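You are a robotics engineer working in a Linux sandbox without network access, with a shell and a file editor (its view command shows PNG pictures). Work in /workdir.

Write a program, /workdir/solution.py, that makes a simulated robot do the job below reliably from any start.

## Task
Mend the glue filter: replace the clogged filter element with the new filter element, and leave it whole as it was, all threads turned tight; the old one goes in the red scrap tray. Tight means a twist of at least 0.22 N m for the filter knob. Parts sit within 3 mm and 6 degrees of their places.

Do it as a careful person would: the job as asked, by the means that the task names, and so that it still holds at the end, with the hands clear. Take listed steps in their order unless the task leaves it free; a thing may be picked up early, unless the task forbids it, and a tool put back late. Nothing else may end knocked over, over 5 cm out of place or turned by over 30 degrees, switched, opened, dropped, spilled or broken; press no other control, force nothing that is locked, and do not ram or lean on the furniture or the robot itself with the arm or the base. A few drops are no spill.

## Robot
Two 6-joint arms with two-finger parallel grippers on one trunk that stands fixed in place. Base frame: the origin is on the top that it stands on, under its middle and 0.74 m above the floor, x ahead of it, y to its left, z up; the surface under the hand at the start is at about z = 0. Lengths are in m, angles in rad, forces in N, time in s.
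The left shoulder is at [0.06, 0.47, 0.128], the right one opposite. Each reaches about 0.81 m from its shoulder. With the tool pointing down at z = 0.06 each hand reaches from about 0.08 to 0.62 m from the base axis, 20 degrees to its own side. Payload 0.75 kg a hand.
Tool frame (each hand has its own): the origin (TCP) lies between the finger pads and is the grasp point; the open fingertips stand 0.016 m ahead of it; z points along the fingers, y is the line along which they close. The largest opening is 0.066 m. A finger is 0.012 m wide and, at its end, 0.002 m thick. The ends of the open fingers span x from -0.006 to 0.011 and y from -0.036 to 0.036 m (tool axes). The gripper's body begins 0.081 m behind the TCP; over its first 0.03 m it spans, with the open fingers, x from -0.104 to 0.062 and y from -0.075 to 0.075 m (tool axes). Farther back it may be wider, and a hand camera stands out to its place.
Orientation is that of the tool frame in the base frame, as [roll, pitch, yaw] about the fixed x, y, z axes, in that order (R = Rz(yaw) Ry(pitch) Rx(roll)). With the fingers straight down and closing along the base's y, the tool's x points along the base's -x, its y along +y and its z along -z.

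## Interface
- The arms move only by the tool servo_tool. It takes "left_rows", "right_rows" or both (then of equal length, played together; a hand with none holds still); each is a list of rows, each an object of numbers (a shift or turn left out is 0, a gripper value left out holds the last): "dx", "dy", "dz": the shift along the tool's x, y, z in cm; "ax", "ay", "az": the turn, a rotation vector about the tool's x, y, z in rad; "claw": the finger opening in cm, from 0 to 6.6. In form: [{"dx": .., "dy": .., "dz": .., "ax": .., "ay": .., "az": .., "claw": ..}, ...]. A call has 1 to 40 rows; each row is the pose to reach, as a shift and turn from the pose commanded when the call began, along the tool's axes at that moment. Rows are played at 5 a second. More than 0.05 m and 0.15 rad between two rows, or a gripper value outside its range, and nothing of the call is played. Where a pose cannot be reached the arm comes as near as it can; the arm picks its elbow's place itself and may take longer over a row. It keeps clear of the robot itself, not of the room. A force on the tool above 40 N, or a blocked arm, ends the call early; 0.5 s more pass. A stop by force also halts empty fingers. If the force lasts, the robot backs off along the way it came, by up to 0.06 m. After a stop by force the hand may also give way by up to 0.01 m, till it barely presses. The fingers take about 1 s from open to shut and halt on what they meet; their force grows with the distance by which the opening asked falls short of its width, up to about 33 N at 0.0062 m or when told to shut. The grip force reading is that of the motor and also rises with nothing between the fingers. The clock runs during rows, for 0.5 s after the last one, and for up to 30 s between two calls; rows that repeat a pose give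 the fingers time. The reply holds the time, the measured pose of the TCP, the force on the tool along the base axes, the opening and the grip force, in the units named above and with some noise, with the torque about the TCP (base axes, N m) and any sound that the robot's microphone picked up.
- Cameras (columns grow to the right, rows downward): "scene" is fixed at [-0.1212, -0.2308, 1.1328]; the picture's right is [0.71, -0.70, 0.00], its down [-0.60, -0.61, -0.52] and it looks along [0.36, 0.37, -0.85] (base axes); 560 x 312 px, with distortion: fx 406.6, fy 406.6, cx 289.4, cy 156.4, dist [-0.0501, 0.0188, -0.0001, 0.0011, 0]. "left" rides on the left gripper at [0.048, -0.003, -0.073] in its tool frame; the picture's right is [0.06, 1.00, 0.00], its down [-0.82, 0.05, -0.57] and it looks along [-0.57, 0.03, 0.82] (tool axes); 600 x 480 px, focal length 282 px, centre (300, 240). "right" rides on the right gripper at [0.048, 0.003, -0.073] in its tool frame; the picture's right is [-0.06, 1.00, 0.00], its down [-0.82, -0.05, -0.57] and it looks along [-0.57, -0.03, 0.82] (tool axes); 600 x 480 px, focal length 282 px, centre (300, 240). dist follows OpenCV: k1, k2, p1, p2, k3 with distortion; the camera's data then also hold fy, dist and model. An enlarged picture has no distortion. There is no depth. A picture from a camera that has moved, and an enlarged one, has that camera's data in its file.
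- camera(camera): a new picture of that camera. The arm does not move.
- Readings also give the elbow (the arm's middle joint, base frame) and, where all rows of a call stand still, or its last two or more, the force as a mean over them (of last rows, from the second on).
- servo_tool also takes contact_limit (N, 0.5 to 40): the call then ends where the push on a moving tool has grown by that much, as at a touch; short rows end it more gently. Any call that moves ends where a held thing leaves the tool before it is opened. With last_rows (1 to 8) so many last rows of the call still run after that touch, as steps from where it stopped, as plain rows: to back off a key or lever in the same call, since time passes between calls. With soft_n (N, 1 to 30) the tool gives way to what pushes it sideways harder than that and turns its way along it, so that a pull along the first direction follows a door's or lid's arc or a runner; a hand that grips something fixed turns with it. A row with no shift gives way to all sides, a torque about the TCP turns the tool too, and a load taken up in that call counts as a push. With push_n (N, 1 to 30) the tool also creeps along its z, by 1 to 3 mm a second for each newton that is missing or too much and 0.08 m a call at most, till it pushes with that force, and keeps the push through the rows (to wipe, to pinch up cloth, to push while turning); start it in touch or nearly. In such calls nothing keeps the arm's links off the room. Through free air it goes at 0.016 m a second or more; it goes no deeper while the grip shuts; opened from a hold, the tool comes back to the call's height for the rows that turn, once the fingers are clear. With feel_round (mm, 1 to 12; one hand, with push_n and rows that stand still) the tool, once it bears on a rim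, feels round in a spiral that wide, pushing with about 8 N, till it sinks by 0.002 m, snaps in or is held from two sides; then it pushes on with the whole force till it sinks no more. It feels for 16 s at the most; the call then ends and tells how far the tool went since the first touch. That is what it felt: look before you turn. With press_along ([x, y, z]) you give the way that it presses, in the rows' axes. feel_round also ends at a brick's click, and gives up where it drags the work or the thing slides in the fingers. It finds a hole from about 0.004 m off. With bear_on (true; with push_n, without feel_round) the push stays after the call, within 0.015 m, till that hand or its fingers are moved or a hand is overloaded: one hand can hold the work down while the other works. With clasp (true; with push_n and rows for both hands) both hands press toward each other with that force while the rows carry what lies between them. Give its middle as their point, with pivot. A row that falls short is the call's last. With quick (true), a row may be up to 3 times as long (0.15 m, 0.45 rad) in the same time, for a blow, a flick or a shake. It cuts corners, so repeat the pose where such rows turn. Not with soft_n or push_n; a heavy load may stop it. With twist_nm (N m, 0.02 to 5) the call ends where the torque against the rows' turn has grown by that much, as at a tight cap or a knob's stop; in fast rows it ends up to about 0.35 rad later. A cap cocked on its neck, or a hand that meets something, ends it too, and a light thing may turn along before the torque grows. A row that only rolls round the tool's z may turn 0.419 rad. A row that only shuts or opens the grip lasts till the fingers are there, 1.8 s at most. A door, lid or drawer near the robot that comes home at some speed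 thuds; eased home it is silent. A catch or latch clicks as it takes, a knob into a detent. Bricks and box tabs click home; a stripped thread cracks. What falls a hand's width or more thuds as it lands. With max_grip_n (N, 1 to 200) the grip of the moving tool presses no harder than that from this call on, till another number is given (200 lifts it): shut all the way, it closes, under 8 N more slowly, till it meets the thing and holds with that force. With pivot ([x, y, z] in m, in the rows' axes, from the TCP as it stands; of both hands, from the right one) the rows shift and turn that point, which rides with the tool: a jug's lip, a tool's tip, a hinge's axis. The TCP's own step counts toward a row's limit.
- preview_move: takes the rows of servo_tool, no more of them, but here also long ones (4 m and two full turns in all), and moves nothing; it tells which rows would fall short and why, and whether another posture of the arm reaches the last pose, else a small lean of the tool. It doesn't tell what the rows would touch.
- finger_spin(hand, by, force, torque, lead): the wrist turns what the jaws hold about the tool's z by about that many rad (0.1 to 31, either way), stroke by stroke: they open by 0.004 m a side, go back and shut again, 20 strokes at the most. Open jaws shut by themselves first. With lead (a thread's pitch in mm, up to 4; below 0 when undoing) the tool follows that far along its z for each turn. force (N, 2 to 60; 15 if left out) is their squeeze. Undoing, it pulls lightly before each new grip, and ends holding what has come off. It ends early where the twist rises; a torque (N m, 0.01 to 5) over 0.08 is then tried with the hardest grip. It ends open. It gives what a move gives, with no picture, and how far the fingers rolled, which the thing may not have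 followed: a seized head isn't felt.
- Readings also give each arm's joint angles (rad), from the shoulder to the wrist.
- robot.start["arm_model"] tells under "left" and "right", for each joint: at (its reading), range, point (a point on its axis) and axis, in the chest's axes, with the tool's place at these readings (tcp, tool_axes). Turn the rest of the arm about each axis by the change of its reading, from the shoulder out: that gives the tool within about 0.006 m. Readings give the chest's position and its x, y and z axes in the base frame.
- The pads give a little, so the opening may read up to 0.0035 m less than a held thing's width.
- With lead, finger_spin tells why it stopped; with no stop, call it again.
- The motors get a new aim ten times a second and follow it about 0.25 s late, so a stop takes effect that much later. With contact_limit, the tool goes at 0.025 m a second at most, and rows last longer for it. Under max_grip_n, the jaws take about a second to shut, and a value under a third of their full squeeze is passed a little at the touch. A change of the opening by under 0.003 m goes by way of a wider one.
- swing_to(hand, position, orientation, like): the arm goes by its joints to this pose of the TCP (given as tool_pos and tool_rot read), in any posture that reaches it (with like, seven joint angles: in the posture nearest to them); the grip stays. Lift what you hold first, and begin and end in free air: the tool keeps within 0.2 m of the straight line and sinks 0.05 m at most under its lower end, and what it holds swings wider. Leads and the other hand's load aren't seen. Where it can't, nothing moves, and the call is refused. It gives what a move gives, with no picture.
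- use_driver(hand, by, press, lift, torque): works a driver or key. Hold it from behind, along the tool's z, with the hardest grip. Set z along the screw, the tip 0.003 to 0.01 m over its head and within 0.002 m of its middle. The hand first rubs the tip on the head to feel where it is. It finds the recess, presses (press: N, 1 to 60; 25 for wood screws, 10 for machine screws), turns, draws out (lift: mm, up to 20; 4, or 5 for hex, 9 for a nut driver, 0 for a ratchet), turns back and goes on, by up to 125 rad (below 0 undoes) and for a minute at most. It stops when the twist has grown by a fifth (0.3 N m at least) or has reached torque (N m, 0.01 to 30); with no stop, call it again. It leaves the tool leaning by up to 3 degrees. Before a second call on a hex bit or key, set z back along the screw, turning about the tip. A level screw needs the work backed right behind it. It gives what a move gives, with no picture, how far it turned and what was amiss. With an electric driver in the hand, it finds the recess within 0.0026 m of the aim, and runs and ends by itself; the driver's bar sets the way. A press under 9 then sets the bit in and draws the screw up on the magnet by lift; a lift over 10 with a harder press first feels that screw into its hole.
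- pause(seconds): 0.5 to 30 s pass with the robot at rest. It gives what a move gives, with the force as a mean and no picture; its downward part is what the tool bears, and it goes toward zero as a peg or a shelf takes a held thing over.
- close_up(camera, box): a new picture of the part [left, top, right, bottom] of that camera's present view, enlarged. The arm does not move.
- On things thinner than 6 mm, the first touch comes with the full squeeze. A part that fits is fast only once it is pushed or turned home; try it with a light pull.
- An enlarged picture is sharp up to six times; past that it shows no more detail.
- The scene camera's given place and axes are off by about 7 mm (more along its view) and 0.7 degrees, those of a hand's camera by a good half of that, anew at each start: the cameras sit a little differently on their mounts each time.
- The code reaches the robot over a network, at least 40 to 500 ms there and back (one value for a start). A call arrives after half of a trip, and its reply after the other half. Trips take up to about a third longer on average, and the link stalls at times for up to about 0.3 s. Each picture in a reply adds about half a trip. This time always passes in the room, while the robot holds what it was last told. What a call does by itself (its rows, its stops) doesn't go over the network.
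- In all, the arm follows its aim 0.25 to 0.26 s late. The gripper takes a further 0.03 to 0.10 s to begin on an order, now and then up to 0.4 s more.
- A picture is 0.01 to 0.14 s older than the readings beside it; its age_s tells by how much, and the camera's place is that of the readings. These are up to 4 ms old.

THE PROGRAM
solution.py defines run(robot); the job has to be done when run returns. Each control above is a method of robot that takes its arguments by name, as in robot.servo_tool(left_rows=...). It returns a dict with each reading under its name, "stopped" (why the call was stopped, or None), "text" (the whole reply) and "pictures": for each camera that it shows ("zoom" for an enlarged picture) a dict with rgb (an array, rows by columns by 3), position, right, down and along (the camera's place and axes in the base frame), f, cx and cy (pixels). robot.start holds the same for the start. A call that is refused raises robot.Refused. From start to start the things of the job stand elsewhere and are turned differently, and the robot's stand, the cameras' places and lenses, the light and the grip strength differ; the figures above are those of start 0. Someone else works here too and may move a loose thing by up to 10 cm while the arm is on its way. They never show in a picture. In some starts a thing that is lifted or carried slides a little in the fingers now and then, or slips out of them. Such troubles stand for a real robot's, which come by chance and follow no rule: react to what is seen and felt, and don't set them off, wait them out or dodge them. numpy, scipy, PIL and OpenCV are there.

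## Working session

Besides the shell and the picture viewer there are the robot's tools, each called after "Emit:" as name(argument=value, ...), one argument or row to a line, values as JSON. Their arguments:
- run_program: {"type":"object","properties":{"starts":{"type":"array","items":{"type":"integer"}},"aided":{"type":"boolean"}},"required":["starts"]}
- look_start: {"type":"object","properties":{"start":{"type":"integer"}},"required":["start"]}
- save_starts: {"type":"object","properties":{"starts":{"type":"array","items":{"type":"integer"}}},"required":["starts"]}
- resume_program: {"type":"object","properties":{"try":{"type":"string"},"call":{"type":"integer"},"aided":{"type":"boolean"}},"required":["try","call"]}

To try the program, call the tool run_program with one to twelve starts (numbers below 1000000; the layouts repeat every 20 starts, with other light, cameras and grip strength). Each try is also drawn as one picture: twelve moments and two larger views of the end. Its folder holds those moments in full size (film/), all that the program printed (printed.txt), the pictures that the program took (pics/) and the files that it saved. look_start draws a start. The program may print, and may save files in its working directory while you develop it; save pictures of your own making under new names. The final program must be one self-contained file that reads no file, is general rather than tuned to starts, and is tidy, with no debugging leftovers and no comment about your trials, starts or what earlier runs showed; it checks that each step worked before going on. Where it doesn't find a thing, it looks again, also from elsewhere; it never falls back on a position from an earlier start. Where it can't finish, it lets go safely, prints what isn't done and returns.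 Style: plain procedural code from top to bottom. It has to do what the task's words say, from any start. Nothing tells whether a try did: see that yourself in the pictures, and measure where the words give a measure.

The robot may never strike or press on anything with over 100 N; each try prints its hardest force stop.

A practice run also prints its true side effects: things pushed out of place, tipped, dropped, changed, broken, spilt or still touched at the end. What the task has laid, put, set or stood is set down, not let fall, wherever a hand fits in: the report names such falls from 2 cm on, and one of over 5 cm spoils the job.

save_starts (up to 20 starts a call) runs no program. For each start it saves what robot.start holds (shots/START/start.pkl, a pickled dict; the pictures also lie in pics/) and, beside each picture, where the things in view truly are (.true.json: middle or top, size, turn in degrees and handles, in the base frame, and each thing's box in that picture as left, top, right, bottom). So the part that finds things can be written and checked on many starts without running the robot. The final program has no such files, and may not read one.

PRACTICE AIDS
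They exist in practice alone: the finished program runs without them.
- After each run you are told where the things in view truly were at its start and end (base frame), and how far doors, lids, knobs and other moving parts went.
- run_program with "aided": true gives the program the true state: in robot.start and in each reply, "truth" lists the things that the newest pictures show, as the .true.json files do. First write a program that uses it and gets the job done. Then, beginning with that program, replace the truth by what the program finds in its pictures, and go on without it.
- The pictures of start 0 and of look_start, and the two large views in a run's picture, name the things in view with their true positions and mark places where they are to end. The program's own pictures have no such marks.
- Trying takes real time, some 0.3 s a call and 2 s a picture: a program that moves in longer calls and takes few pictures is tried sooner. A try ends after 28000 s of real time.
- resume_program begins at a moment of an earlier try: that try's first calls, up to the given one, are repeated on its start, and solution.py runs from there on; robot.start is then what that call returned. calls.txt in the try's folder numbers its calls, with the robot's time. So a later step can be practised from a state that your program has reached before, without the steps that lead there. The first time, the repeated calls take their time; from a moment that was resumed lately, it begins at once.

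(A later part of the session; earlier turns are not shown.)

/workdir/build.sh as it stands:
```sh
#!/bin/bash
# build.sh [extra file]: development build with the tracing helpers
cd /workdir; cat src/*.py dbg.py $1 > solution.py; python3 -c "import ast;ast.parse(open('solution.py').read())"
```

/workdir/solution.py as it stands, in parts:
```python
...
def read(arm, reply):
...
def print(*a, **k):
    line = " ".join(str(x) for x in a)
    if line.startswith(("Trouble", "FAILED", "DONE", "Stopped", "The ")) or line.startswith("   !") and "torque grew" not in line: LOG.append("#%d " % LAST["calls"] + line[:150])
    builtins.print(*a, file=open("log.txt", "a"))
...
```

```bash
cd /workdir && cat src/40_calib.py src/50_find.py
```

```text
# ---------------------------------------------------------------- calibrating an arm on the filter

# Views of the filter: how far the tool stands back from it, how high, how far turned, how far leaning.
CALIBRATION_VIEWS = [(0.14, 0.22, 0.0, 0.0), (0.19, 0.11, 0.35, 0.3), (0.20, 0.12, -0.3, -0.05),
                     (0.07, 0.21, -1.1, 0.0), (0.05, 0.215, 0.0, -0.25), (0.07, 0.21, 1.1, 0.0),
                     (0.01, 0.205, 0.0, 0.0), (0.0, 0.185, 0.0, 0.0)]
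WHOLE_FILTER = {"name": "filter", "shape": [(0.012, 0.104, 0.109, None), (0.019, 0.109, 0.131, None),
                                            (0.008, 0.095, 0.104, None), PARTS["housing"]["shape"][0]]}


def finger_marks(opening):
    """Edge marks along the tips and flanks of both fingers, in the tool's axes."""
    near, far = np.array([0.0078, opening / 2 - 0.0001, 0.0158]), np.array([-0.0021, opening / 2 - 0.0001, 0.0158])
    edges = [(far, near - far, [0, -1, 1]), (far, np.array([-0.361, 0.101, -1.0]) * 0.02, [-1, -1, 0]),
             (near + [0, 0.0018, 0], np.array([0.199, 0.441, -1.0]) * 0.012, [1, 0, 1])]
    marks = np.array([(start + share * run, unit(run), out) for start, run, out in edges
                      for share in np.linspace(0.12, 0.88, 8)])
    return np.concatenate([marks, marks * [1, -1, 1]])


def measure_fingers(arm, view, reach):
    place, axes = place_camera(arm, view)["tool"]
    marks, shift = finger_marks(view["opening"]) @ axes.T, np.zeros(3)
    if reach > 0.002:
        shift = best_shift(view, marks, place, "dark", lattice(0.012, 0.001, axes.T), 0.0008)[1]
    found, pixels, normals = find_edges(view, marks, place + shift, "dark", reach / 2)
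    view["marks"] = [("tool", marks[found, 0] @ axes, pixels, normals, 0.0004)]


def screw_marks(arm, view, site, turns):
    """The base plate's screws, each a dark socket in a bright head, tried at these turns of the plate."""
    cell = 0.0004
    grey, points = from_above(view, view["image"].mean(axis=2), site + SCREWS[0, 2] * UP, 0.09, cell)
    light = cv2.GaussianBlur(np.log(grey + 0.1), (0, 0), 1.2)
    head = np.sort([np.roll(light, np.round(shift[:2]).astype(int), (0, 1)) for shift in ring(0.0, 8, 12)], axis=0)[1]
    sockets = np.maximum(head - light, 0.0) * sample(unblocked(view), project(view, points))
    widened = cv2.dilate(sockets, np.ones((21, 21), np.uint8))
    cells = [np.round((SCREWS @ turn(UP * yaw).T)[:, :2] / cell).astype(int) + len(grey) // 2 for yaw in turns]
    best = int(np.argmax([np.minimum(widened[tuple(spots.T)], 0.5).sum() for spots in cells]))
    screws, pixels = [], []
    for screw, (row, column) in zip(SCREWS, cells[best]):
        if widened[row, column] > 0.25:
            near = sockets[row - 10:row + 11, column - 10:column + 11]
            row, column = np.unravel_index(near.argmax(), near.shape) + np.array([row - 10, column - 10])
            patch = np.s_[row - 6:row + 7, column - 6:column + 7]
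            weights = np.maximum(light[patch].min() + 0.5 * near.max() - light[patch], 0.0)[..., None]
            screws.append(screw)
            pixels.append(project(view, np.sum(weights * points[patch], axis=(0, 1)) / weights.sum()))
    normals = np.tile(np.eye(2), (len(screws), 1)) / scale_at(view, site)
    return turns[best], ("plate", np.repeat(screws, 2, axis=0).reshape(-1, 3),
                         np.repeat(pixels, 2, axis=0).reshape(-1, 2), normals, 0.00025)


def measure_filter(arm, view, site, reach):
    place_camera(arm, view)
    foot, shift = site + PARTS["housing"]["seat"] * UP, np.zeros(3)
    marks = outline(view, WHOLE_FILTER, foot, UP)
    if reach > 0.004:
        shift = best_shift(view, marks, foot, "blue", lattice(0.06, 0.002, np.eye(3)[:2]), 0.003)[1]
    found, pixels, normals = find_edges(view, marks, foot + shift, "blue", reach)
    view["marks"] = [("stack", marks[found, 0] + foot - site, pixels, normals, 0.0016)]
    if reach < 0.004:
        knob = PARTS["knob"]
        marks = circle(KNOB_HOLE, knob["seat"] + height(knob), (-1.0, 0.0))
        found, pixels, normals = find_edges(view, marks, site, "dark", reach)
        view["marks"].append(("stack", marks[found, 0], pixels, normals, 0.0008))
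        known = arm["cal"][YAW] != 0.0
        yaw, screws = screw_marks(arm, view, site, [arm["cal"][YAW]] if known else np.arange(0.01, np.pi, 0.02))
        if known or len(screws[1]) >= 4:
            arm["cal"][YAW] = yaw
            view["marks"].append(screws)


def solve_calibration(arm, views, site, reach):
    """Fit the calibration to all marks; gives the share of them that it explains."""
    def misses(cal):
        arm["cal"], every = cal.copy(), [np.r_[cal[:YAW] / CAL_SPREAD[:YAW], (cal[YAW] - yaw) / CAL_SPREAD[YAW]]]
        for view in views:
            frames = {"tool": place_camera(arm, view)["tool"], "stack": (site, np.eye(3)),
                      "plate": (site, turn(UP * cal[YAW]))}
            for frame, points, pixels, normals, doubt in view["marks"]:
                origin, rot = frames[frame]
                every.append(edge_misses(view, origin + points @ rot.T, pixels, normals, reach) / doubt)
        return np.concatenate(every)

    yaw = arm["cal"][YAW]
    rests = misses(least_squares(misses, arm["cal"], x_scale=CAL_SPREAD, max_nfev=8).x)
    return float(np.mean(np.abs(rests) < 1.0))


def set_up_camera(arm, site):
    """With the arm at rest, note the camera's mount, and take its white from the bare table round the filter."""
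    read(arm, arm["robot"].pause(seconds=0.5))
    picture = arm["robot"].camera(camera=arm["side"])["pictures"][arm["side"]]
    note_mount(arm, picture)
    view = hand_view_of(arm, picture)
    pixels = project(view, np.vstack([ring(site, radius, 36) for radius in (0.09, 0.11, 0.13)]))[None]
    colours = sample(view["image"], pixels)[sample(unblocked(view), pixels) > 0.5]
    brighter = colours[colours.sum(axis=1) >= np.median(colours.sum(axis=1))]
    arm["white"] = 1.05 * view["white"] * np.median(brighter, axis=0)
    print("white", view["white"], arm["white"])


def calibrate(arm, world):
    """Learn where the hand and its camera truly are, from the fingers and from the filter seen from several sides."""
    site, views, arm["cal"] = world["site"], [], np.zeros(len(CAL_SPREAD))
    corners = np.vstack([ring(site, 0.095, 8), ring(site + 0.166 * UP, 0.035, 8)])
    for back, z, swing, lean in CALIBRATION_VIEWS:
        heading = bearing(arm, site) + swing
        place, axes = site - back * level(heading) + z * UP, pointing_down(heading, lean)
        if not reaches(arm, place, axes) or clearance(obstacles(world), hand_points(WIDEST), place, axes) < 0.015:
            continue
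        travel(arm, world, place, axes, WIDEST)
        if not views:
            set_up_camera(arm, site)
            place, axes = tool_pose(arm)
            fingers = hand_view(arm, [place + axes @ [0.0, side * 0.05, 0.01] for side in (-1, 1)])
            for reach in (0.004, 0.002):
                measure_fingers(arm, fingers, reach)
                solve_calibration(arm, [fingers], site, reach)
        views.append(hand_view(arm, corners if views else None))
        for reach in (0.006, 0.003, 0.002):
            measure_filter(arm, views[-1], site, reach)
            solve_calibration(arm, [fingers] + views, site, 2 * reach)
    for reach in (0.002, 0.001):
        measure_fingers(arm, fingers, reach)
        for view in views:
            measure_filter(arm, view, site, reach)
        share = solve_calibration(arm, [fingers] + views, site, reach)
    print(arm["side"], "cal", np.round(arm["cal"] * 1000, 1), share, len(views))
    return share > 0.8 and len(views) >= 4


# ---------------------------------------------------------------- finding things

def see(arm, part, foot, axis, spread, ways, reach=0.008, view=None):
    """Look closely at a part that should be within reach of this place, along the ways: its foot, its axis,
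    and the share of its outline that is borne out."""
    margins = (radius_of(part) + reach) * np.vstack([np.eye(3), -np.eye(3)])
    view = view or hand_view(arm, np.vstack([foot + margins, foot + axis * height(part) + margins]))
    shifts = lattice(reach, 0.001, ways)
    shift = best_shift(view, outline(view, part, foot, axis), foot, colour_of(part), shifts, 0.0015)[1]
    found = fit(view, part, foot + shift, axis, spread)
    note(arm, part, foot, axis, found)
    return found


def take_stock(world, view):
    """Note where a picture shows the loose parts, which may have been moved since they were last seen."""
    parts, found = world["parts"].values(), []
    for part in parts:
        if is_standing(part):
            found += [(score, dict(part, foot=foot * [1, 1, 0])) for score, foot, _ in sightings(view, part)
                      if score > 0.5 and apart(foot, part["foot"]) < 0.15]
    noted = []
    for score, seen in sorted(found, key=lambda sighting: -sighting[0]):
        others = [other for other in parts if other["name"] != seen["name"] and other["state"] not in ("held", "missing")]
        if seen["name"] not in noted and all(apart(middle_of(seen), middle_of(other)) > 0.02 for other in others):
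            print("  stock", seen["name"], round(score, 2), np.round(seen["foot"] * 1000), np.round(1000 * apart(seen["foot"], world["parts"][seen["name"]]["foot"]), 1))
            world["parts"][seen["name"]].update(seen, state="on table")
            noted.append(seen["name"])
    return noted


def stand_over(arm, world, place, short=0.02):
    """Bring a hand to where its camera sees a place on the table from well above and at least so far short of it,
    without straying far ahead of the robot or behind it."""
    heading = bearing(arm, place)
    for back, lean in itertools.product(np.arange(short, 0.5, 0.03), (0.0, 0.3)):
        spot = np.r_[place[:2], LOOKOUT] - (back + LOOKOUT * lean) * level(heading)
        axes = pointing_down(heading, lean)
        if apart(spot, arm["base"]) < 0.2:
            spot = np.r_[arm["base"][:2], LOOKOUT] + 0.2 * level(heading)
        room = clearance(obstacles(world), hand_points(WIDEST), spot, axes)
        if room > 0.03 and abs(spot[0] - arm["base"][0]) < STRIP and reaches(arm, spot, axes):
            make_way(arm, world)
            travel(arm, world, spot, axes, None if arm["held"] else WIDEST)
            break
    return arm


def nearest_arm(world, place):
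    return min(world["arms"], key=lambda arm: apart(arm["base"], place))


def search(world, last):
    """Move the hands over a thing's last place and then all round there, giving each time the arm to look with."""
    for place in np.vstack([last, ring(last, 0.12, 6), ring(last, 0.26, 6)]) * [1, 1, 0]:
        yield stand_over(nearest_arm(world, place), world, place)


def note_pose(world, part, foot, axis):
    """Take over a pose that was seen; what is nearly upright, on the table or round the rod, is just that."""
    if axis[2] < 0 and part.get("reversible"):
        foot, axis = foot + height(part) * axis, -axis
    part.update(foot=foot, axis=axis)
    middle = middle_of(part)
    on_rod = apart(middle, world["site"]) < 0.015 and axis[2] > 0.9 and foot[2] > 0.028
    in_tray = apart(middle, world["tray"]) < 0.055 and part["name"] == "old element"
    part["state"] = "on rod" if on_rod else "in tray" if in_tray else "on table"
    if angle_between(axis, UP) < (0.06 if height(part) > 0.03 else 0.2):
        floor = floor_under(world, middle)
        z = foot[2] if on_rod or foot[2] > floor + 0.005 else floor
        part.update(foot=np.r_[(world["site"] if on_rod else middle)[:2], z], axis=UP)


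def is_standing(part):
    return part["state"] == "on table" and part["axis"][2] == 1.0 and part["foot"][2] == 0.0


def is_seated(part):
    return part["state"] == "on rod" and part["foot"][2] < part.get("rest", part["seat"]) + 0.0025


def find_on_rod(arm, world, part):
    """Whether the part is seen upright on the rod, on its seat or above it."""
    site = world["site"]
    corners = np.vstack([ring(site + z * UP, radius_of(part) + 0.006, 8)
                         for z in (part["seat"], max(part["seat"] + height(part), ROD_TOP) + 0.008)])
    reach = (ROD_TOP - part["seat"]) / 2 + 0.002
    foot, axis, share = see(arm, part, site + (ROD_TOP + part["seat"]) / 2 * UP, UP, (0.001, 0.003, 0.02), [UP], reach,
                            hand_view(arm, corners))
    if share > 0.45:
        note_pose(world, part, foot, axis)
    return share > 0.45


def right_way_round(view, part, foot, axis):
    """Housing and knob have much the same outline from both ends, but only one end has a boss."""
    (radius, low, high, _), body = sorted(part["shape"], key=lambda cylinder: cylinder[0])
    boss, poses = np.vstack([ring(z * UP, 0.8 * radius, 12) for z in np.linspace(low, high, 4)[1:3]]), []
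    for foot, axis in ((foot, axis), (foot + (body[1] + body[2]) * axis, -axis)):
        frame = tipping(axis)
        points = boss[~covered(boss, (view["eye"] - foot) @ frame, body, False)]
        pixels = project(view, foot + points @ frame.T)[None]
        poses.append((np.sum(sample(tint(view, part["boss"]), pixels) - 0.5), foot, axis))
    return max(poses, key=lambda pose: pose[0])[1:]


def pose_near(arm, world, part, place):
    """Of all poses in which a part may have come to rest near this place, the one that an enlarged picture bears out
    best, standing being the likeliest: the share of its whole outline that is seen, its foot and its axis."""
    view = hand_view(arm, place + (height(part) + radius_of(part)) * np.vstack([np.eye(3), -np.eye(3)]))
    axes = [UP] + [axis for tilt, count in ((0.2, 6), (0.9, 12), (np.pi / 2, 24), (2.2, 12), (np.pi, 1))
                   for axis in ring(np.cos(tilt) * UP, np.sin(tilt), count)]
    floor = floor_under(world, place)
    guesses = [(guess, (0.01, 0.001, 0.005)) for axis in (UP, -UP) for guess in sightings(view, part, floor, [axis])[:2]]
    for z, choice, count in ((0.0, axes, 6), (BLOCK[2], axes, 3), (part["seat"] + 0.015, axes[:7], 3)):
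        guesses += [(guess, (0.01, 0.01, 0.15)) for guess in sightings(view, part, z, choice)[:count]]
    others = [other for other in world["parts"].values() if other is not part and other["state"] == "on table"]
    found = [(0.0, 0.0, place, UP)]
    for (_, foot, axis), spread in guesses:
        foot, axis, _ = fit(view, part, foot, axis, spread, (0.008, 0.004))
        if "boss" in part:
            foot, axis = right_way_round(view, part, foot, axis)
        foot, axis, share = fit(view, part, foot, axis, spread, (0.004, 0.002, 0.001))
        marks = outline(view, part, foot, axis)
        share *= len(marks) / len(outline({"eye": view["eye"]}, part, foot, axis))
        share = min(share, best_shift(view, marks, foot, colour_of(part), np.zeros((1, 3)), 0.003)[0])
        middle, lowest = foot + axis * height(part) / 2, foot[2] + span_of(part, axis)[0]
        borne = -0.006 < lowest < (ROD_TOP + 0.003 if apart(middle, world["site"]) < 0.07 else 0.012)
        odds = (abs(lowest - floor_under(world, middle)) < 0.004) * (0.15 if abs(axis[2]) > 0.998 else 0.08)
        print("    guess", np.round(foot * 1000), np.round(axis, 2), round(share, 2), round(lowest * 1000, 1), odds)
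        if borne and all(apart(middle, middle_of(other)) > 0.015 for other in others):
            found.append((share + odds, share, foot, axis))
    best = max(found, key=lambda pose: pose[0])[1:]
    note(arm, part, place, UP, best[1:] + best[:1])
    return best


def places_to_try(view, world, part, last):
    """The nearest patches of a part's colour that are on the table, not beyond its edge."""
    places = []
    for place in sorted(patches(view, part, height(part) / 2), key=lambda place: apart(place, last)):
        pixels = project(view, ring(place, radius_of(part) + height(part) / 2 + 0.02, 24))[None]
        known = min(apart(place, world["site"]), apart(place, world["tray"])) < 0.1
        if known or sample(tint(view, "table"), pixels).mean() > 0.3:
            places.append(place)
    return places[:4]


def find(world, part):
    """Look for a part in any pose: on the rod if it was near that, and in every patch of its colour. What is seen
    from one place has to be borne out from another, the more so if it is dark like the robot."""
    last, part["state"] = middle_of(part), "missing"
    enough = 0.75 if colour_of(part) == "dark" else 0.45
    if apart(last, world["site"]) < 0.04:
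        arm = world["arms"][0]
        make_way(arm, world)
        travel(arm, world, world["site"] + (ROD_TOP + 0.07) * UP, pointing_down(bearing(arm, world["site"])), WIDEST)
        if find_on_rod(arm, world, part):
            return
    for arm in search(world, last):
        poses = [pose_near(arm, world, part, place) for place in places_to_try(hand_view(arm), world, part, last)]
        for share, foot, axis in sorted(poses, key=lambda pose: -pose[0]):
            place = foot + axis * height(part) / 2
            if share > 0.7 * enough:
                aslant = stand_over(nearest_arm(world, place), world, place, 0.06 + height(part))
                share, foot, axis = pose_near(aslant, world, part, place)
            if share > enough and np.linalg.norm(foot + axis * height(part) / 2 - place) < 0.03:
                return note_pose(world, part, foot, axis)
    raise RuntimeError("the %s is nowhere to be seen" % part["name"])


def find_tray(world):
    """Look for the tray; gives the arm that sees it."""
    for arm in search(world, world["tray"]):
        score, tray = tray_in(hand_view(arm), world["tray"], 0.4)
        print("  find tray", score, tray)
        if score > 0.6:
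            world["tray"] = tray
            return arm
    raise RuntimeError("the tray is nowhere to be seen")


def find_at_start(world, part, z):
    """The foot of a part that rests at height z: from the scene camera, borne out by an enlarged picture,
    or else from the hands."""
    for wide in (world["scene"], None):
        for _, foot, _ in sightings(wide or scene_view(world), part, z)[:3]:
            closer = sightings(scene_view(world, foot + lattice(0.12, 0.12, np.eye(3))), part, z)
            print("  start", part["name"], np.round(foot, 3), [(round(s, 2), np.round(f, 3)) for s, f, _ in closer[:3]])
            if closer and closer[0][0] > 0.45:
                return closer[0][1]
    for arm in search(world, world["site"]):
        for score, foot, _ in sightings(hand_view(arm), part, z):
            if score > 0.5:
                return foot
    raise RuntimeError("the %s is nowhere to be seen" % part["name"])


def bare_spots(views, middle):
    """Places round middle that have bare table for some way round them, as (x, y, how far)."""
    cell, bare = 0.004, 0
    for view in views:
        seen, points = from_above(view, tint(view, "table") * unblocked(view), middle * [1, 1, 0], 0.25, cell)
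        bare |= cv2.erode(cv2.medianBlur((seen > 0.5).astype(np.uint8), 3), np.ones((5, 5), np.uint8))
    room = cv2.distanceTransform(np.pad(bare, 1), cv2.DIST_L2, 5)[1:-1, 1:-1] * cell
    return np.dstack([points[..., :2], room])[::3, ::3][room[::3, ::3] > 0.035]


def make_world(robot):
    """All that is known of the room. Till the filter is found, the search starts ahead of the robot."""
    picture, ahead = robot.start["pictures"]["scene"], np.array([0.25, 0.0, 0.0])
    return {"robot": robot, "scene": view_of(picture, table_colour(picture["rgb"])),
            "arms": [make_arm(robot, side) for side in ("left", "right")],
            "site": ahead.copy(), "yaw": 0.0, "tray": ahead.copy(), "spots": np.zeros((0, 3)),
            "parts": {name: dict(part, name=name, foot=ahead.copy(), axis=UP, state="missing", failed=[], fell=False)
                      for name, part in PARTS.items()}}


def survey(world):
    """Find the filter, the new element and the tray."""
    parts = world["parts"]
    world["site"] = find_at_start(world, WHOLE_FILTER, PARTS["housing"]["seat"]) * [1, 1, 0]
    for name in STACK:
        parts[name].update(foot=world["site"] + PARTS[name]["seat"] * UP, state="on rod")
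    parts["new element"].update(foot=find_at_start(world, parts["new element"], 0.0), state="on table")
    score, world["tray"] = tray_in(world["scene"], world["site"], 0.6)
    print("  start tray", score, world["tray"])
    if score < 0.4:
        find_tray(world)


def get_ready(world):
    """Calibrate both arms, the one nearer to the filter last, and find bare table between each and the filter."""
    world["arms"].sort(key=lambda arm: apart(arm["base"], world["site"]))
    for arm in world["arms"][::-1]:
        make_way(arm, world)
        if not calibrate(arm, world) and not calibrate(arm, world):
            raise RuntimeError("the %s arm could not be calibrated on the filter" % arm["side"])
        shift = arm["cal"][BASE] * [1, 1, 0]
        places = [world["site"], world["tray"], world["spots"], world["scene"]["eye"]]
        for place in places + [part["foot"] for part in world["parts"].values()]:
            place -= shift
        for other in world["arms"]:
            other["cal"][BASE] -= shift * other["cal"].any()
        world["yaw"] = arm["cal"][YAW]
        map_table(arm, world)


def map_table(arm, world):
    way = arm["base"] - world["site"]
    views = [hand_view(stand_over(arm, world, world["site"] + share * way)) for share in (0.25, 0.6)]
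    world["spots"] = np.vstack([world["spots"], bare_spots(views, world["site"] + 0.5 * way)])
    score, tray = tray_in(views[-1], world["tray"], 0.08)
    print("tray", world["tray"], tray, score, len(world["spots"]))
    if score > 0.75:
        world["tray"] = tray
```

```bash
cd /workdir && cat src/60_handle.py
```

```text
# ---------------------------------------------------------------- taking and putting

SWINGS = np.array([0.0, 0.4, -0.4, 0.8, -0.8, 1.2, -1.2, 1.6, -1.6])


def has_fallen(axis):
    return axis[2] < 0.9


def grip_place(part, axes):
    """Where the tool has to be for the fingertips to pinch a part. The knob goes on the wrist's own axis.
    A fallen part goes a little deeper, as far as the table allows."""
    if has_fallen(part["axis"]):
        tips = part["foot"] + part["waist"] * part["axis"] + 0.005 * axes[:, 2]
        return np.r_[tips[:2], max(tips[2], 0.002 + 0.006 * abs(axes[2, 0]))] - axes @ FINGERTIP
    return part["foot"] + part["pinch"] * part["axis"] - axes @ (FINGERTIP * [part["name"] != "knob", 1, 1])


def width_of(part):
    return 2 * radius_of(part) if has_fallen(part["axis"]) else part["width"]


def gape(part):
    return min(width_of(part) + 0.016, WIDEST)


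def carrying(arm, spot, heading):
    """The tool pose that puts the held part on this spot, as upright as it can be put."""
    held = arm["held"]
    swing = np.arctan2(held["axis"][0], -held["axis"][2])
    axes = pointing_down(heading, -swing)
    axes = tipping(axes @ held["axis"]).T @ axes @ turn([0.0, -np.copysign(held["tilt"], swing), 0.0])
    axis = axes @ held["axis"]
    foot = spot - np.r_[axis[:2] * height(held["part"]) / 2, span_of(held["part"], axis)[0]]
    return foot - axes @ held["foot"], axes


def hold_of(part, foot, axis, place, axes):
    """How a part sits in a hand with this pose, and with what tilt it will be put down. The hand can lean only
    so far over the table; a part that would not tip upright from there is laid on its side."""
    held = {"part": part, "foot": axes.T @ (foot - place), "axis": axes.T @ axis}
    safe = 0.7 * np.arctan2(part["shape"][0][0], height(part) / 2)
    for held["tilt"] in np.r_[np.arange(0.0, safe, 0.1), np.arange(np.pi / 2, np.pi, 0.1)]:
        if body_height(hand_points(WIDEST), *carrying({"held": held}, np.zeros(3), 0.0)) > 0.012:
            break
    return held


def looking_past(arm, spot, heading):
    """The tool pose in which the camera looks past the held part at this spot."""
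    return carrying(arm, np.r_[spot[:2], CRUISE] + 0.03 * level(heading), heading)


def is_askew(arm):
    return -arm["held"]["axis"][2] < 0.85


def held_pose(arm):
    place, axes = tool_pose(arm)
    return place + axes @ arm["held"]["foot"], axes @ arm["held"]["axis"]


def note_hold(arm, part, foot, axis):
    arm["held"], part["state"] = hold_of(part, foot, axis, *tool_pose(arm)), "held"


def check_hold(arm, view=None):
    """See how the part sits between the fingers now; if it isn't as it was, try it slid and swung about them."""
    part, (place, axes) = arm["held"]["part"], tool_pose(arm)
    (foot, axis), tips, ways = held_pose(arm), place + axes @ FINGERTIP, axes.T[[0, 2]]
    best = see(arm, part, foot, axis, (0.002, 0.002, 0.05), ways, 0.008, view)
    if best[2] < 0.45:
        view = hand_view(arm)
        swings = [turn(axes[:, 1] * angle) for angle in np.arange(-1.2, 1.3, 0.15)]
        for swing in swings:
            found = see(arm, part, tips + swing @ (foot - tips), swing @ axis, (0.005, 0.005, 0.1), ways, 0.04, view)
            pinched = np.linalg.norm(np.cross(tips - found[0], found[1])) < 0.7 * radius_of(part)
            if pinched and found[2] > max(best[2], 0.5):
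                best = found
    if best[2] < 0.3:
        raise RuntimeError("the %s is not seen between the fingers" % part["name"])
    note_hold(arm, part, *best[:2])
    tell_hold(arm)


def grips(arm, part):
    """Ways to take a part, as (cost, tool axes). Over a fallen one the hand leans toward its top."""
    if not has_fallen(part["axis"]):
        return [(4 * lean + 0.3 * abs(swing), tipping(part["axis"]) @ pointing_down(bearing(arm, part["foot"]) + swing, lean))
                for lean in (0.0, 0.15, 0.3, 0.45) for swing in SWINGS]
    yaws = np.arange(16) * np.pi / 8 if part["axis"][2] < -0.95 else [np.arctan2(part["axis"][1], part["axis"][0])]
    ways = []
    for yaw, side, lean in itertools.product(yaws, (-1, 1), (0.0, 0.3, 0.45, 0.6, 0.7, 0.8, 0.9)):
        axes = pointing_down(yaw + np.pi * (side > 0), side * lean)
        tilt = hold_of(part, part["foot"], part["axis"], grip_place(part, axes), axes)["tilt"]
        ways.append((2 * tilt + 0.3 * abs(lean - 0.7), axes))
    return ways


def way_in(part, axes):
    """The pose from which the open fingers go straight on to their grip, clear of the part and of the rod."""
    way = UP if has_fallen(part["axis"]) else part["axis"]
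    top = max(part["foot"][2] + span_of(part, part["axis"])[1], ROD_TOP * (part["state"] == "on rod"))
    place = grip_place(part, axes)
    return place + way * (top + 0.018 - (place + axes @ FINGERTIP)[2]), axes


def can_bring(arm, part, axes, goal):
    """Whether an arm that grips a part with these tool axes can lift it and stand it on the goal, or on the table."""
    place = grip_place(part, axes)
    rise = ROD_TOP + 0.012 - part["foot"][2] if part["state"] == "on rod" else 0.06
    if not all(reaches(arm, stop, axes) for stop in (place, way_in(part, axes)[0], place + rise * UP)):
        return False
    holding = {"held": hold_of(part, part["foot"], part["axis"], place, axes)}
    return goal is None or has_fallen(part["axis"]) or reaches(arm, *carrying(holding, goal, bearing(arm, goal)))


def choose_grip(world, part, goal):
    """An arm and tool axes with which the part can be taken and then brought to goal. Of grips that went wrong
    before, it thinks less."""
    stack = ["filter"] + [name for name, other in world["parts"].items() if other["state"] == "on rod"]
    things = obstacles(world, stack if part["state"] == "on rod" else [part["name"]])
    points, choices = hand_points(gape(part)), []
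    for rank, arm in enumerate(world["arms"]):
        for cost, axes in grips(arm, part):
            room = min(clearance(things, points, grip_place(part, axes), axes), 0.02)
            cost += 30 * overreach(arm, points, grip_place(part, axes), axes)
            cost += 0.5 * sum(np.linalg.norm(axes - other) < 0.3 for other in part["failed"])
            if room > -0.03 and body_height(points, grip_place(part, axes), axes) > 0.006:
                choices.append((cost + 0.5 * rank - 100 * room, arm, axes))
    for _, arm, axes in sorted(choices, key=lambda choice: choice[0]):
        if can_bring(arm, part, axes, goal):
            return arm, axes
    raise RuntimeError("no arm can take the %s where it is" % part["name"])


def come_over(world, part, goal):
    """Bring a hand high over a standing part, till a picture shows it and its neighbours where they are thought
    to be; gives the arm and the tool axes for the grip."""
    for _ in range(6):
        arm, axes = choose_grip(world, part, goal)
        make_way(arm, world)
        if not is_standing(part):
            return arm, axes
        rise = max(CRUISE, height(part) + 0.05) - part["pinch"]
        travel(arm, world, grip_place(part, axes) + rise * UP, axes, gape(part))
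        before = obstacles(world)
        if part["name"] not in take_stock(world, hand_view(arm)):
            find(world, part)
        elif np.abs(before - obstacles(world)).max() < 0.006:
            return arm, axes
    raise RuntimeError("the %s does not stay where it is" % part["name"])


def hover(world, part, goal):
    """Bring open fingers just above a part and see from there how it lies; gives the arm and the tool axes."""
    for _ in range(3):
        arm, axes = come_over(world, part, goal)
        travel(arm, world, *way_in(part, axes), gape(part))
        if is_seated(part):
            foot, axis, share = see(arm, part, part["foot"], UP, (0.001, 0.001, 0.01), [UP], 0.002)
        else:
            spread = (0.005, 0.001, 0.01) if is_standing(part) else (0.005, 0.005, 0.1)
            foot, axis, share = see(arm, part, part["foot"], part["axis"], spread, np.eye(3)[:2])
        if share < 0.4 or is_standing(part) and foot[2] > 0.005:
            break
        before = part["axis"]
        if not is_seated(part):
            note_pose(world, part, foot, axis)
        if angle_between(before, part["axis"]) < 0.15:
            return arm, axes
    raise RuntimeError("the %s is not where it was" % part["name"])


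def reach_for(world, part, goal=None):
    """Bring open fingers round a part, going by what the hand's camera sees of it."""
    arm, axes = hover(world, part, goal)
    part["failed"].append(axes)
    settle(arm, *way_in(part, axes), 0.002, 0.004)
    place = grip_place(part, axes)
    tell_miss(arm, "hover", place, axes)
    if not lower(arm, place + 0.0005 * UP, axes, 0.007):
        raise RuntimeError("the fingers met something on the way down to the %s" % part["name"])
    tell_miss(arm, "down", place, axes)
    settle(arm, place, axes, 0.0015, 0.0015, 4)
    tell_miss(arm, "settled", place, axes)
    return arm


def grip(arm, part):
    """Shut the fingers, which brings the part to the middle between them."""
    jaws(arm, 0.0, part["squeeze"])
    tell(arm, "grip")
    if not has_hold(arm, part):
        raise RuntimeError("the fingers did not close on the %s" % part["name"])
    place, axes = tool_pose(arm)
    note_hold(arm, part, part["foot"] + axes[:, 1] * (axes[:, 1] @ (place - grip_place(part, axes))), part["axis"])
    part["failed"].pop()


def lift(arm, z):
    """Raise the held part straight up till its foot is at z."""
    part, place = arm["held"]["part"], tool_pose(arm)[0]
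    if not move(arm, place + (z - held_pose(arm)[0][2]) * UP, step=0.008, free=False):
        raise RuntimeError("the %s did not come up with the fingers" % part["name"])
    tell(arm, "lifted")


def take(world, part, goal=None):
    """Pick a part up, unless it is held already; gives the arm that holds it."""
    for arm in world["arms"]:
        if arm["held"] is not None:
            return arm
    arm = reach_for(world, part, goal)
    on_rod, askew = part["state"] == "on rod", part["axis"][2] < 1.0
    grip(arm, part)
    check_hold(arm)
    z, across = held_pose(arm)[0][2], tool_pose(arm)[1][:, 1]
    if on_rod and askew:
        move(arm, *carrying(arm, world["site"] + (z + 0.004) * UP, np.arctan2(-across[0], across[1])), 0.002, free=False)
    lift(arm, ROD_TOP + 0.01 if on_rod else z + (0.06 if askew else 0.015))
    return arm


def let_go(arm, state):
    """Open the fingers and draw them back off the part."""
    part, (place, axes) = arm["held"]["part"], tool_pose(arm)
    opening = gape(part)
    part.update(zip(("foot", "axis"), held_pose(arm)), state=state, fell=False)
    arm["held"] = None
    jaws(arm, opening)
    top = max(part["foot"][2] + span_of(part, part["axis"])[1], ROD_TOP * (state == "on rod")) + 0.018
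    move(arm, place + (top - (place + axes @ FINGERTIP)[2]) * UP, step=0.01)


def free_spot(arm, world):
    """A place on the bare table for the held part, and the heading with which the hand has room there.
    Low parts go close together; a tall one, which would be in the hand's way, goes apart from them."""
    part, things, choices = arm["held"]["part"], obstacles(world), []
    points, home = hand_points(gape(part)), world["site"] + 0.18 * unit((arm["base"] - world["site"]) * [1, 1, 0])
    swings = np.arange(-2.8, 2.9, 0.4) if is_askew(arm) else SWINGS
    for spot, bare in zip(world["spots"] * [1, 1, 0], world["spots"][:, 2]):
        gap = np.min(np.linalg.norm(things[:, :2] - spot[:2], axis=1) - things[:, 2]) - radius_of(part)
        away = abs(apart(spot, home) - (0.15 if height(part) > 0.08 else 0.0)) - min(bare, 0.04 + radius_of(part))
        for swing in swings if gap > 0.015 else ():
            heading = bearing(arm, spot) + swing
            pose = carrying(arm, spot, heading)
            room, cost = clearance(things, points, *pose), away + 0.02 * abs(swing) + 2 * overreach(arm, points, *pose)
            if room > 0.01:
                choices.append((cost - 3 * min(room, 0.018) - 3 * min(gap, 0.025), spot, heading))
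    for _, spot, heading in sorted(choices, key=lambda choice: choice[0]):
        poses = carrying(arm, spot, heading), looking_past(arm, spot, heading)
        if apart(spot, arm["base"]) < 0.48 and all(reaches(arm, *pose) for pose in poses):
            return spot, heading
    raise RuntimeError("there is no free place for the %s" % part["name"])


def is_bare(arm, view, spot):
    """Whether all that can be seen of the table round this spot, past the held part, is bare."""
    part, (foot, axis) = arm["held"]["part"], held_pose(arm)
    shifts = lattice(0.05, 0.002, np.eye(3)[:2])
    points = spot + shifts[np.linalg.norm(shifts, axis=1) < radius_of(part) + 0.018]
    hull, frame = (radius_of(part) + 0.003, -0.003, height(part) + 0.003, None), tipping(axis)
    pixels = project(view, points[~covered((points - foot) @ frame, (view["eye"] - foot) @ frame, hull, False)])[None]
    print("  bare", pixels.shape[1], len(points), np.sum(sample(tint(view, "table"), pixels, 1.0) < 0.3))
    return np.sum(sample(tint(view, "table"), pixels, 1.0) < 0.3) < 20


def look_down(arm, world, spot, heading):
    """Carry the held part over a spot and take a picture."""
    travel(arm, world, *looking_past(arm, spot, heading))
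    view = hand_view(arm)
    check_hold(arm, view)
    take_stock(world, view)
    return view


def bring_down(arm, spot, heading):
    """Lower the held part on to a spot; it gets there early if it has slid in the fingers."""
    if not lower(arm, *carrying(arm, spot, heading), 0.005):
        check_hold(arm)
        if tool_pose(arm)[0][2] > carrying(arm, spot, heading)[0][2] + 0.005:
            raise RuntimeError("something is under the %s" % arm["held"]["part"]["name"])
    tell_miss(arm, "brought down", *carrying(arm, spot, heading))


def set_down(arm, world, spot, heading, state):
    """Put the held part on a spot, let it go, and see how it has come to rest."""
    part, upright = arm["held"]["part"], arm["held"]["tilt"] < 1.0
    travel(arm, world, *carrying(arm, spot + 0.02 * UP, heading))
    bring_down(arm, spot - 0.0005 * UP, heading)
    let_go(arm, state)
    foot, _, share = see(arm, part, np.r_[middle_of(part)[:2], spot[2]], UP, (0.005, 0.001, 0.01), np.eye(3)[:2])
    if upright and share > 0.4 and foot[2] < spot[2] + 0.005:
        part.update(foot=np.r_[foot[:2], spot[2]], axis=UP)
    else:
        rise_clear(arm, world)
        find(world, part)


def put_aside(arm, world):
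    for _ in range(5):
        spot, heading = free_spot(arm, world)
        view = look_down(arm, world, spot, heading)
        room = clearance(obstacles(world), hand_points(gape(arm["held"]["part"]), arm["held"]), *carrying(arm, spot, heading))
        if room > 0.008 and is_bare(arm, view, spot):
            return set_down(arm, world, spot, heading, "on table")
        world["spots"] = world["spots"][np.linalg.norm(world["spots"][:, :2] - spot[:2], axis=1) > 0.02]
    raise RuntimeError("no place is free for the %s" % arm["held"]["part"]["name"])


def put_in_tray(arm, world):
    for _ in range(4):
        heading = bearing(arm, world["tray"])
        score, tray = tray_in(look_down(arm, world, world["tray"], heading), world["tray"], 0.1)
        print("  tray", score, tray, world["tray"])
        if score < 0.6:
            find_tray(world)
            make_way(arm, world)
            continue
        moved, world["tray"] = apart(tray, world["tray"]), tray
        if moved < 0.03:
            return set_down(arm, world, tray, heading, "in tray")
    raise RuntimeError("the tray does not stay where it is")


def put_on_rod(arm, world):
    """Lower the held part over the rod to its seat, easing it through each narrow place."""
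    part, site = arm["held"]["part"], world["site"]
    heading = bearing(arm, site)
    travel(arm, world, *carrying(arm, site + (ROD_TOP + 0.012) * UP, heading))
    check_hold(arm)
    for gate in part["gates"]:
        for offset in [np.zeros(3)] + [0.0015 * level(heading + k * np.pi / 2) for k in (0, 2, 1, 3)]:
            before = carrying(arm, site + offset + (gate + 0.004) * UP, heading)
            move(arm, *before, 0.007, free=gate == ROD_TOP)
            tell_miss(arm, "before", *before)
            settle(arm, *before, 0.0005, 0.0015, 5)
            tell_miss(arm, "settled", *before)
            through = carrying(arm, site + offset + (gate - 0.004) * UP, heading)
            move(arm, *through, 0.002, free=False)
            tell_miss(arm, "through", *through)
            check_hold(arm)
            if held_pose(arm)[0][2] < gate - 0.002:
                break
        else:
            raise RuntimeError("the %s does not go over the rod" % part["name"])
    bring_down(arm, site + part.get("rest", part["seat"]) * UP, heading)
    let_go(arm, "on rod")
    if not find_on_rod(arm, world, part) or not is_seated(part):
        raise RuntimeError("the %s is not on its seat" % part["name"])
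```

```bash
cd /workdir && cat src/70_knob.py src/80_job.py
```

```text
# ---------------------------------------------------------------- the knob

def wrist(arm):
    """The wrist's angle, clockwise as seen from above."""
    return arm["clockwise"] * arm["q"][5]


def roll_range(arm, world):
    """The span of wrist angles, round the present one, in which the hand keeps clear."""
    things, points, ends = obstacles(world, ["filter"] + list(PARTS)), hand_points(WIDEST), []
    for limit in arm["range"][5]:
        end = arm["q"][5]
        for angle in np.linspace(end, limit - 0.2 * np.sign(limit), 30):
            if clearance(things, points, *true_forward(arm, np.r_[arm["q"][:5], angle])[:2]) < 0.015:
                break
            end = angle
        ends.append(arm["clockwise"] * end)
    return sorted(ends)


def roll(arm, aim, by, step=0.4, **options):
    angles = np.linspace(0.0, arm["clockwise"] * by, int(abs(by) / step) + 2)
    return play(arm, [aim + angle * np.eye(6)[5] for angle in angles], **options)


def twist(arm, by, step=0.4, **options):
    """Turn the gripped knob, clockwise if by is over 0, with the arm bearing lightly the way that the thread goes."""
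    place, axes = tool_pose(arm)
    goal = inverse(arm, place - np.sign(by) * PITCH * UP, axes, arm["q"])[0]
    middle, half = friction_band(arm, goal)
    return roll(arm, goal + middle + 0.5 * np.sign(np.round((goal - arm["q"]) / 0.0014)) * half, by, step, **options)


def new_grip(arm, knob, angle):
    """Open the fingers, roll the wrist to this angle, and take the knob again."""
    play(arm, [arm["q"] + friction_band(arm, arm["q"])[0]])
    jaws(arm, gape(knob))
    roll(arm, arm["aim"], angle - wrist(arm))
    axes = tool_pose(arm)[1]
    axes = turn(np.cross(axes[:, 2], -UP)) @ axes
    tell_miss(arm, "regrip", grip_place(knob, axes), axes)
    settle(arm, grip_place(knob, axes), axes, 0.002, 0.002, 3)
    jaws(arm, 0.0, knob["squeeze"])
    if not has_hold(arm, knob):
        raise RuntimeError("the fingers did not close on the knob")


def follow_thread(knob, by):
    """Note the knob's height after a clockwise turn."""
    z = np.clip(knob["foot"][2] - by * PITCH / (2 * np.pi), knob["seat"], knob["rest"])
    knob["foot"] = np.r_[knob["foot"][:2], z]


def twist_felt(arm):
    return arm["reply"][arm["side"] + "_moment"][2]


def unscrew(world, knob):
    """Undo the knob stroke by stroke, till it comes up with a light pull; gives the arm that holds it."""
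    arm = reach_for(world, knob)
    low, high = roll_range(arm, world)
    print("range", low, high)
    for _ in range(int(80 / max(high - low, 1.0))):
        new_grip(arm, knob, high)
        if not twist(arm, low - high):
            raise RuntimeError("the hand was stopped in turning the knob")
        follow_thread(knob, wrist(arm) - high)
        tell(arm, "twisted")
        if knob["foot"][2] > knob["rest"] - 0.0015:
            start = tool_pose(arm)[0]
            move(arm, start + 0.003 * UP, step=0.002, free=False)
            rise = tool_pose(arm)[0][2] - start[2]
            tell(arm, "rise %.1f" % (rise * 1000))
            if rise > 0.002:
                note_hold(arm, knob, knob["foot"] + rise * UP, UP)
                check_hold(arm)
                lift(arm, ROD_TOP + 0.008)
                return arm
    raise RuntimeError("the knob does not come off")


def turn_tight(arm, friction):
    """Turn the knob on in small steps for as long as it resists; whether the twist has come to be enough."""
    firm = 0
    for count in range(20):
        roll(arm, arm["aim"], 0.01 if firm else 0.05)
        tell(arm, "tighten")
        felt = twist_felt(arm) - friction
        firm = firm + 1 if felt > TIGHT else 0
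        if firm == 2 or count >= 3 and felt < 0.05:
            break
    return firm == 2


def screw_on(world, knob):
    """Run the knob down stroke by stroke, and turn it tight where it meets resistance."""
    arm = reach_for(world, knob)
    low, high = roll_range(arm, world)
    idle, tight = [], False
    for _ in range(int(80 / max(high - low, 1.0)) + 4):
        new_grip(arm, knob, low)
        near_seat = knob["foot"][2] < knob["seat"] + 0.003
        if twist(arm, high - low, 0.2 if near_seat else 0.4, twist_nm=0.2 if near_seat else 0.3):
            idle.append(twist_felt(arm))
        follow_thread(knob, wrist(arm) - low)
        tell(arm, "screwed %.1f" % (knob["foot"][2] * 1000))
        friction = np.clip(np.median(idle), 0.05, 0.2) if idle else 0.1
        if arm["stopped"] or twist_felt(arm) > friction + 0.1:
            new_grip(arm, knob, max(low, min(wrist(arm), high - 1.2)))
            tight = turn_tight(arm, friction)
            if tight:
                break
    play(arm, [arm["q"] + friction_band(arm, arm["q"])[0]])
    note_hold(arm, knob, knob["foot"], UP)
    let_go(arm, "on rod")
    if not tight or not find_on_rod(arm, world, knob) or knob["foot"][2] > knob["seat"] + 0.0025:
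        raise RuntimeError("the knob is not tight on its seat")


# ---------------------------------------------------------------- the job

def recover(world, part):
    """After a mishap, raise the hands and find out where the part has got to."""
    for arm in world["arms"]:
        if arm["held"] is None and arm["opening"] < gape(part) - 0.003:
            jaws(arm, gape(part))
        rise_clear(arm, world)
    if part["state"] != "held":
        find(world, part)


def fetch(world, part, goal):
    """Take a part for a goal; one that sits askew in the fingers is first stood on the table and taken anew."""
    for _ in range(5):
        arm = take(world, part, goal)
        if not is_askew(arm):
            return arm
        put_aside(arm, world)
    raise RuntimeError("the %s does not stand up" % part["name"])


def take_off(world, part):
    if part["name"] == "knob" and part["state"] == "on rod":
        unscrew(world, part)
    for _ in range(5):
        if is_standing(part) and min(apart(part["foot"], world[place]) for place in ("site", "tray")) > 0.1:
            return
        put_aside(take(world, part), world)
    raise RuntimeError("the %s does not stand up" % part["name"])


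def scrap(world, part):
    if part["state"] != "in tray":
        put_in_tray(fetch(world, part, world["tray"] + CRUISE * UP), world)
    if part["state"] != "in tray":
        raise RuntimeError("the %s has not stayed in the tray" % part["name"])


def put_on(world, part):
    if not is_seated(part):
        put_on_rod(fetch(world, part, world["site"] + (ROD_TOP + 0.012) * UP), world)


def tighten(world, knob):
    put_on(world, knob)
    screw_on(world, knob)


def check_scrap(world, part):
    """See that the old element is still in the tray. If it got there by slipping, set it down properly."""
    scrap(world, part)
    arm = find_tray(world)
    share, foot, axis = pose_near(arm, world, part, middle_of(part))
    if share < 0.5:
        raise RuntimeError("the %s is not where it was put" % part["name"])
    note_pose(world, part, foot, axis)
    if part["fell"]:
        fetch(world, part, world["tray"] + CRUISE * UP)
    scrap(world, part)


STEPS = ([(take_off, name, "taking off the " + name) for name in STACK[:0:-1]] +
         [(scrap, "old element", "putting the old element in the tray")] +
         [(put_on, name, "putting on the " + name) for name in ["new element"] + STACK[1:]] +
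         [(tighten, "knob", "tightening the knob"), (check_scrap, "old element", "a last look into the tray")])


def persist(world, step, part):
    """Do one step of the job; after a mishap, find the part and try again."""
    for attempt in range(7):
        try:
            if attempt:
                recover(world, part)
            return step(world, part)
        except (RuntimeError, world["robot"].Refused) as trouble:
            print("Trouble:", trouble)
    raise RuntimeError("it went wrong too often with the " + part["name"])


def lay_down(arm, world):
    """Get rid of a held part: on a free place if there is one, or else on whatever is under it."""
    try:
        put_aside(arm, world)
    except (RuntimeError, world["robot"].Refused):
        if arm["held"] is not None:
            move(arm, tool_pose(arm)[0] - held_pose(arm)[0][2] * UP, step=0.005, free=False, contact_limit=8)
            let_go(arm, "on table")


def withdraw(world):
    """Leave both hands empty and out of the way."""
    for arm in world["arms"]:
        try:
            if arm["held"] is not None:
                lay_down(arm, world)
            if not arm["resting"]:
                rise_clear(arm, world)
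                rest(arm, world)
        except (RuntimeError, world["robot"].Refused) as trouble:
            print("The %s arm stays where it is: %s" % (arm["side"], trouble))


def run(robot):
    spy(robot)
    world, steps = make_world(robot), list(STEPS)
    try:
        survey(world)
        get_ready(world)
        checkpoint(world, "ready")
        while steps:
            step, name, _ = steps[0]
            persist(world, step, world["parts"][name])
            checkpoint(world, steps[0][2])
            steps.pop(0)
        print("The filter has its new element and is tight; the old one is in the tray.")
    except (RuntimeError, robot.Refused) as trouble:
        print("Stopped, as %s. Not done: %s." % (trouble, ", ".join(words for _, _, words in steps)))
    finally:
        withdraw(world)
        wrap_up(world)
```

```bash
cd /workdir && cat > final.py <<'EOF'
import glob, re, ast, sys
text = "".join(open(f).read() for f in sorted(glob.glob("/workdir/src/*.py")))
out = []
for line in text.split("\n"):
    s = line.strip()
    if re.match(r"(trace|keep|note|tell|tell_hold|tell_miss|spy|checkpoint|wrap_up)\(", s):
        continue
    if s.startswith("print(") and not re.match(r'print\("(Trouble|The |Stopped)', s):
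        continue
    out.append(line)
text = "\n".join(out)
ast.parse(text)
open(sys.argv[1] if len(sys.argv) > 1 else "/workdir/solution.py", "w").write(text)
print(len(out), "lines; long:", [(i + 1, len(l)) for i, l in enumerate(out) if len(l) > 120])
EOF
python3 final.py /tmp/final_try.py; python3 -m pyflakes /tmp/final_try.py 2>&1 | head; cat t_plan2.py; free -m; du -sh runs; df -h /workdir
```

```text
1757 lines; long: [(720, 124), (761, 121), (958, 122), (1047, 121), (1273, 126), (1399, 121), (1482, 126)]
python3.13: No module named pyflakes
from t_plan import *
import lib, t_plan, time, collections
t_plan.VERB=False
rng=np.random.default_rng(int(sys.argv[3])); name=sys.argv[2]
run,call={'10':('033_start38',144),'5':('033_start29',153),'15':('033_start37',244)}[sys.argv[1]]
res=collections.Counter()
for k in range(int(sys.argv[4])):
    w=world_of(run,call); h=w['parts'][name]
    yaw=rng.uniform(0,2*np.pi); ax=level(yaw); r=radius_of(h)
    while True:
        mid=w['site']+rng.uniform(0.08,0.3)*level(rng.uniform(0,2*np.pi))+r*UP
        T=obstacles(w,[name]); sx=1 if sys.argv[1]!='5' else -1
        if (-0.1<mid[0]<0.3 if sx>0 else -0.1<mid[0]<0.2) and all(np.min(np.linalg.norm(T[:,:2]-(mid+s*ax*height(h)/2)[:2],axis=1)-T[:,2])>r*0.8 for s in (-0.6,0,0.6)): break
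    h.update(foot=mid-ax*height(h)/2,axis=ax,state='on table'); STEP[0]=0; stage='choose'; t=time.time()
    try:
        arm,axes=choose_grip(w,h,None); room=clearance(obstacles(w,[name]),hand_points(gape(h)),grip_place(h,axes),axes)
        make_way(arm,w); stage='in'
        travel(arm,w,*way_in(h,axes),gape(h)); move(arm,grip_place(h,axes),axes); note_hold(arm,h,h['foot'],h['axis'])
        move(arm,tool_pose(arm)[0]+0.06*UP); stage='spot'
        spot,heading=free_spot(arm,w); stage='look'
        travel(arm,w,*looking_past(arm,spot,heading)); stage='down'
        travel(arm,w,*carrying(arm,spot+0.02*UP,heading)); move(arm,*carrying(arm,spot,heading))
        lean=np.degrees(np.arctan2(arm['held']['axis'][0],-arm['held']['axis'][2])); arm['held']=None; h.update(foot=spot,axis=UP,state='on table')
        move(arm,tool_pose(arm)[0]+(0.3*height(h)+0.018)*UP); stage='again'
        arm2,axes=choose_grip(w,h,w['site']+0.17*UP); make_way(arm2,w); travel(arm2,w,grip_place(h,axes)+0.11*UP,axes,0.066)
        out='ok' if room>0.003 else 'tight'
    except RuntimeError as e: out=stage+' '+str(e)[:45]; lean=room=0
    res[out]+=1
    if out!='ok' or STEP[0]>0.2: print(np.round(mid,2),round(np.degrees(yaw)),out,'room %.0f lean %.0f step %.2f t %.1f'%(room*1000,lean,STEP[0],time.time()-t))
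print(res)
               total        used        free      shared  buff/cache   available
Mem:            3984         380        3515          13         324        3604
Swap:              0           0           0
5.6G	runs
Filesystem      Size  Used Avail Use% Mounted on
/dev/vda        252G  7.1G   75G   9% /
```

```bash
cd /workdir && cat t_plan.py; for a in "10 housing 1 12" "5 knob 2 8" "15 disc 3 8"; do echo == $a; timeout 180 python3 t_plan2.py $a 2>&1 | tail -8; done
```

```text
from lib import *
import builtins, copy, sys; print=builtins.print
class R0:
    start={}
def world_of(run,call): return restore(R0(),run,call)
STEP=[0]
def follow(arm,path,claw=None,free=True,**o):
    P=np.array([arm['q']]+list(path)); STEP[0]=max(STEP[0],np.abs(np.diff(P,axis=0)).max())
    if np.abs(np.diff(P,axis=0)).max()>0.3 and VERB: print(np.round(P,2))
    arm['q']=path[-1]; arm['stopped']=None
    if claw is not None: arm['opening']=claw
    return True
VERB=True
import lib; lib.follow=follow
if __name__=='__main__':
    w=world_of('026_start10',123); h=w['parts']['housing']
    print(np.round(w['arms'][0]['range'],2))
    h.update(foot=np.array([0.404,0.32,0.027]),axis=unit(np.array([-0.82,-0.57,0])),state='on table')
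    arm,axes=choose_grip(w,h,None)
    travel(arm,w,*way_in(h,axes),gape(h)); move(arm,grip_place(h,axes),axes); note_hold(arm,h,h['foot'],h['axis'])
    move(arm,tool_pose(arm)[0]+0.06*UP); print(arm['q'],arm['held']['axis'])
    spot,heading=free_spot(arm,w); print(spot,heading,bearing(arm,spot))
    for z in (0,0.12): print(posture(arm,*carrying(arm,spot+z*UP+0.03*level(heading)*(z>0),heading)))
    travel(arm, w, *carrying(arm, np.r_[spot[:2], CRUISE] + 0.03 * level(heading), heading))
== 10 housing 1 12
[ 0.2  -0.21  0.03] 183 tight room -9 lean -50 step 0.17 t 2.6
[ 0.07 -0.08  0.03] 101 look the left arm has no smooth way to where it is room 0 lean 0 step 0.12 t 3.1
Counter({'ok': 10, 'tight': 1, 'look the left arm has no smooth way to where it is': 1})
== 5 knob 2 8
[ 0.16 -0.1   0.02] 94 tight room -1 lean 64 step 0.08 t 2.8
[ 0.02 -0.09  0.02] 33 tight room -14 lean 44 step 0.09 t 3.4
[-0.    0.08  0.02] 202 tight room -22 lean 50 step 0.11 t 3.4
[-0.07  0.01  0.02] 115 tight room -1 lean 38 step 0.13 t 3.0
Counter({'tight': 4, 'ok': 4})
== 15 disc 3 8
[ 0.21 -0.16  0.02] 31 tight room -2 lean 56 step 0.10 t 2.5
[0.07 0.   0.02] 210 tight room -20 lean -73 step 0.12 t 2.2
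[ 0.15 -0.15  0.02] 172 tight room -13 lean 38 step 0.13 t 2.2
[0.08 0.24 0.02] 1 ok room 19 lean -64 step 0.21 t 2.7
Counter({'ok': 5, 'tight': 3})
```

```bash
cd /workdir && sed -i 's/^DROPPED = .*/DROPPED = {"knob": 0.25, "washer": 0.3, "disc": 0.3, "gasket": 0.3, "old element": 0.5, "new element": 0.5, "housing": 0.3}/' e7.py && ./build.sh
```

```text
(no output)
```

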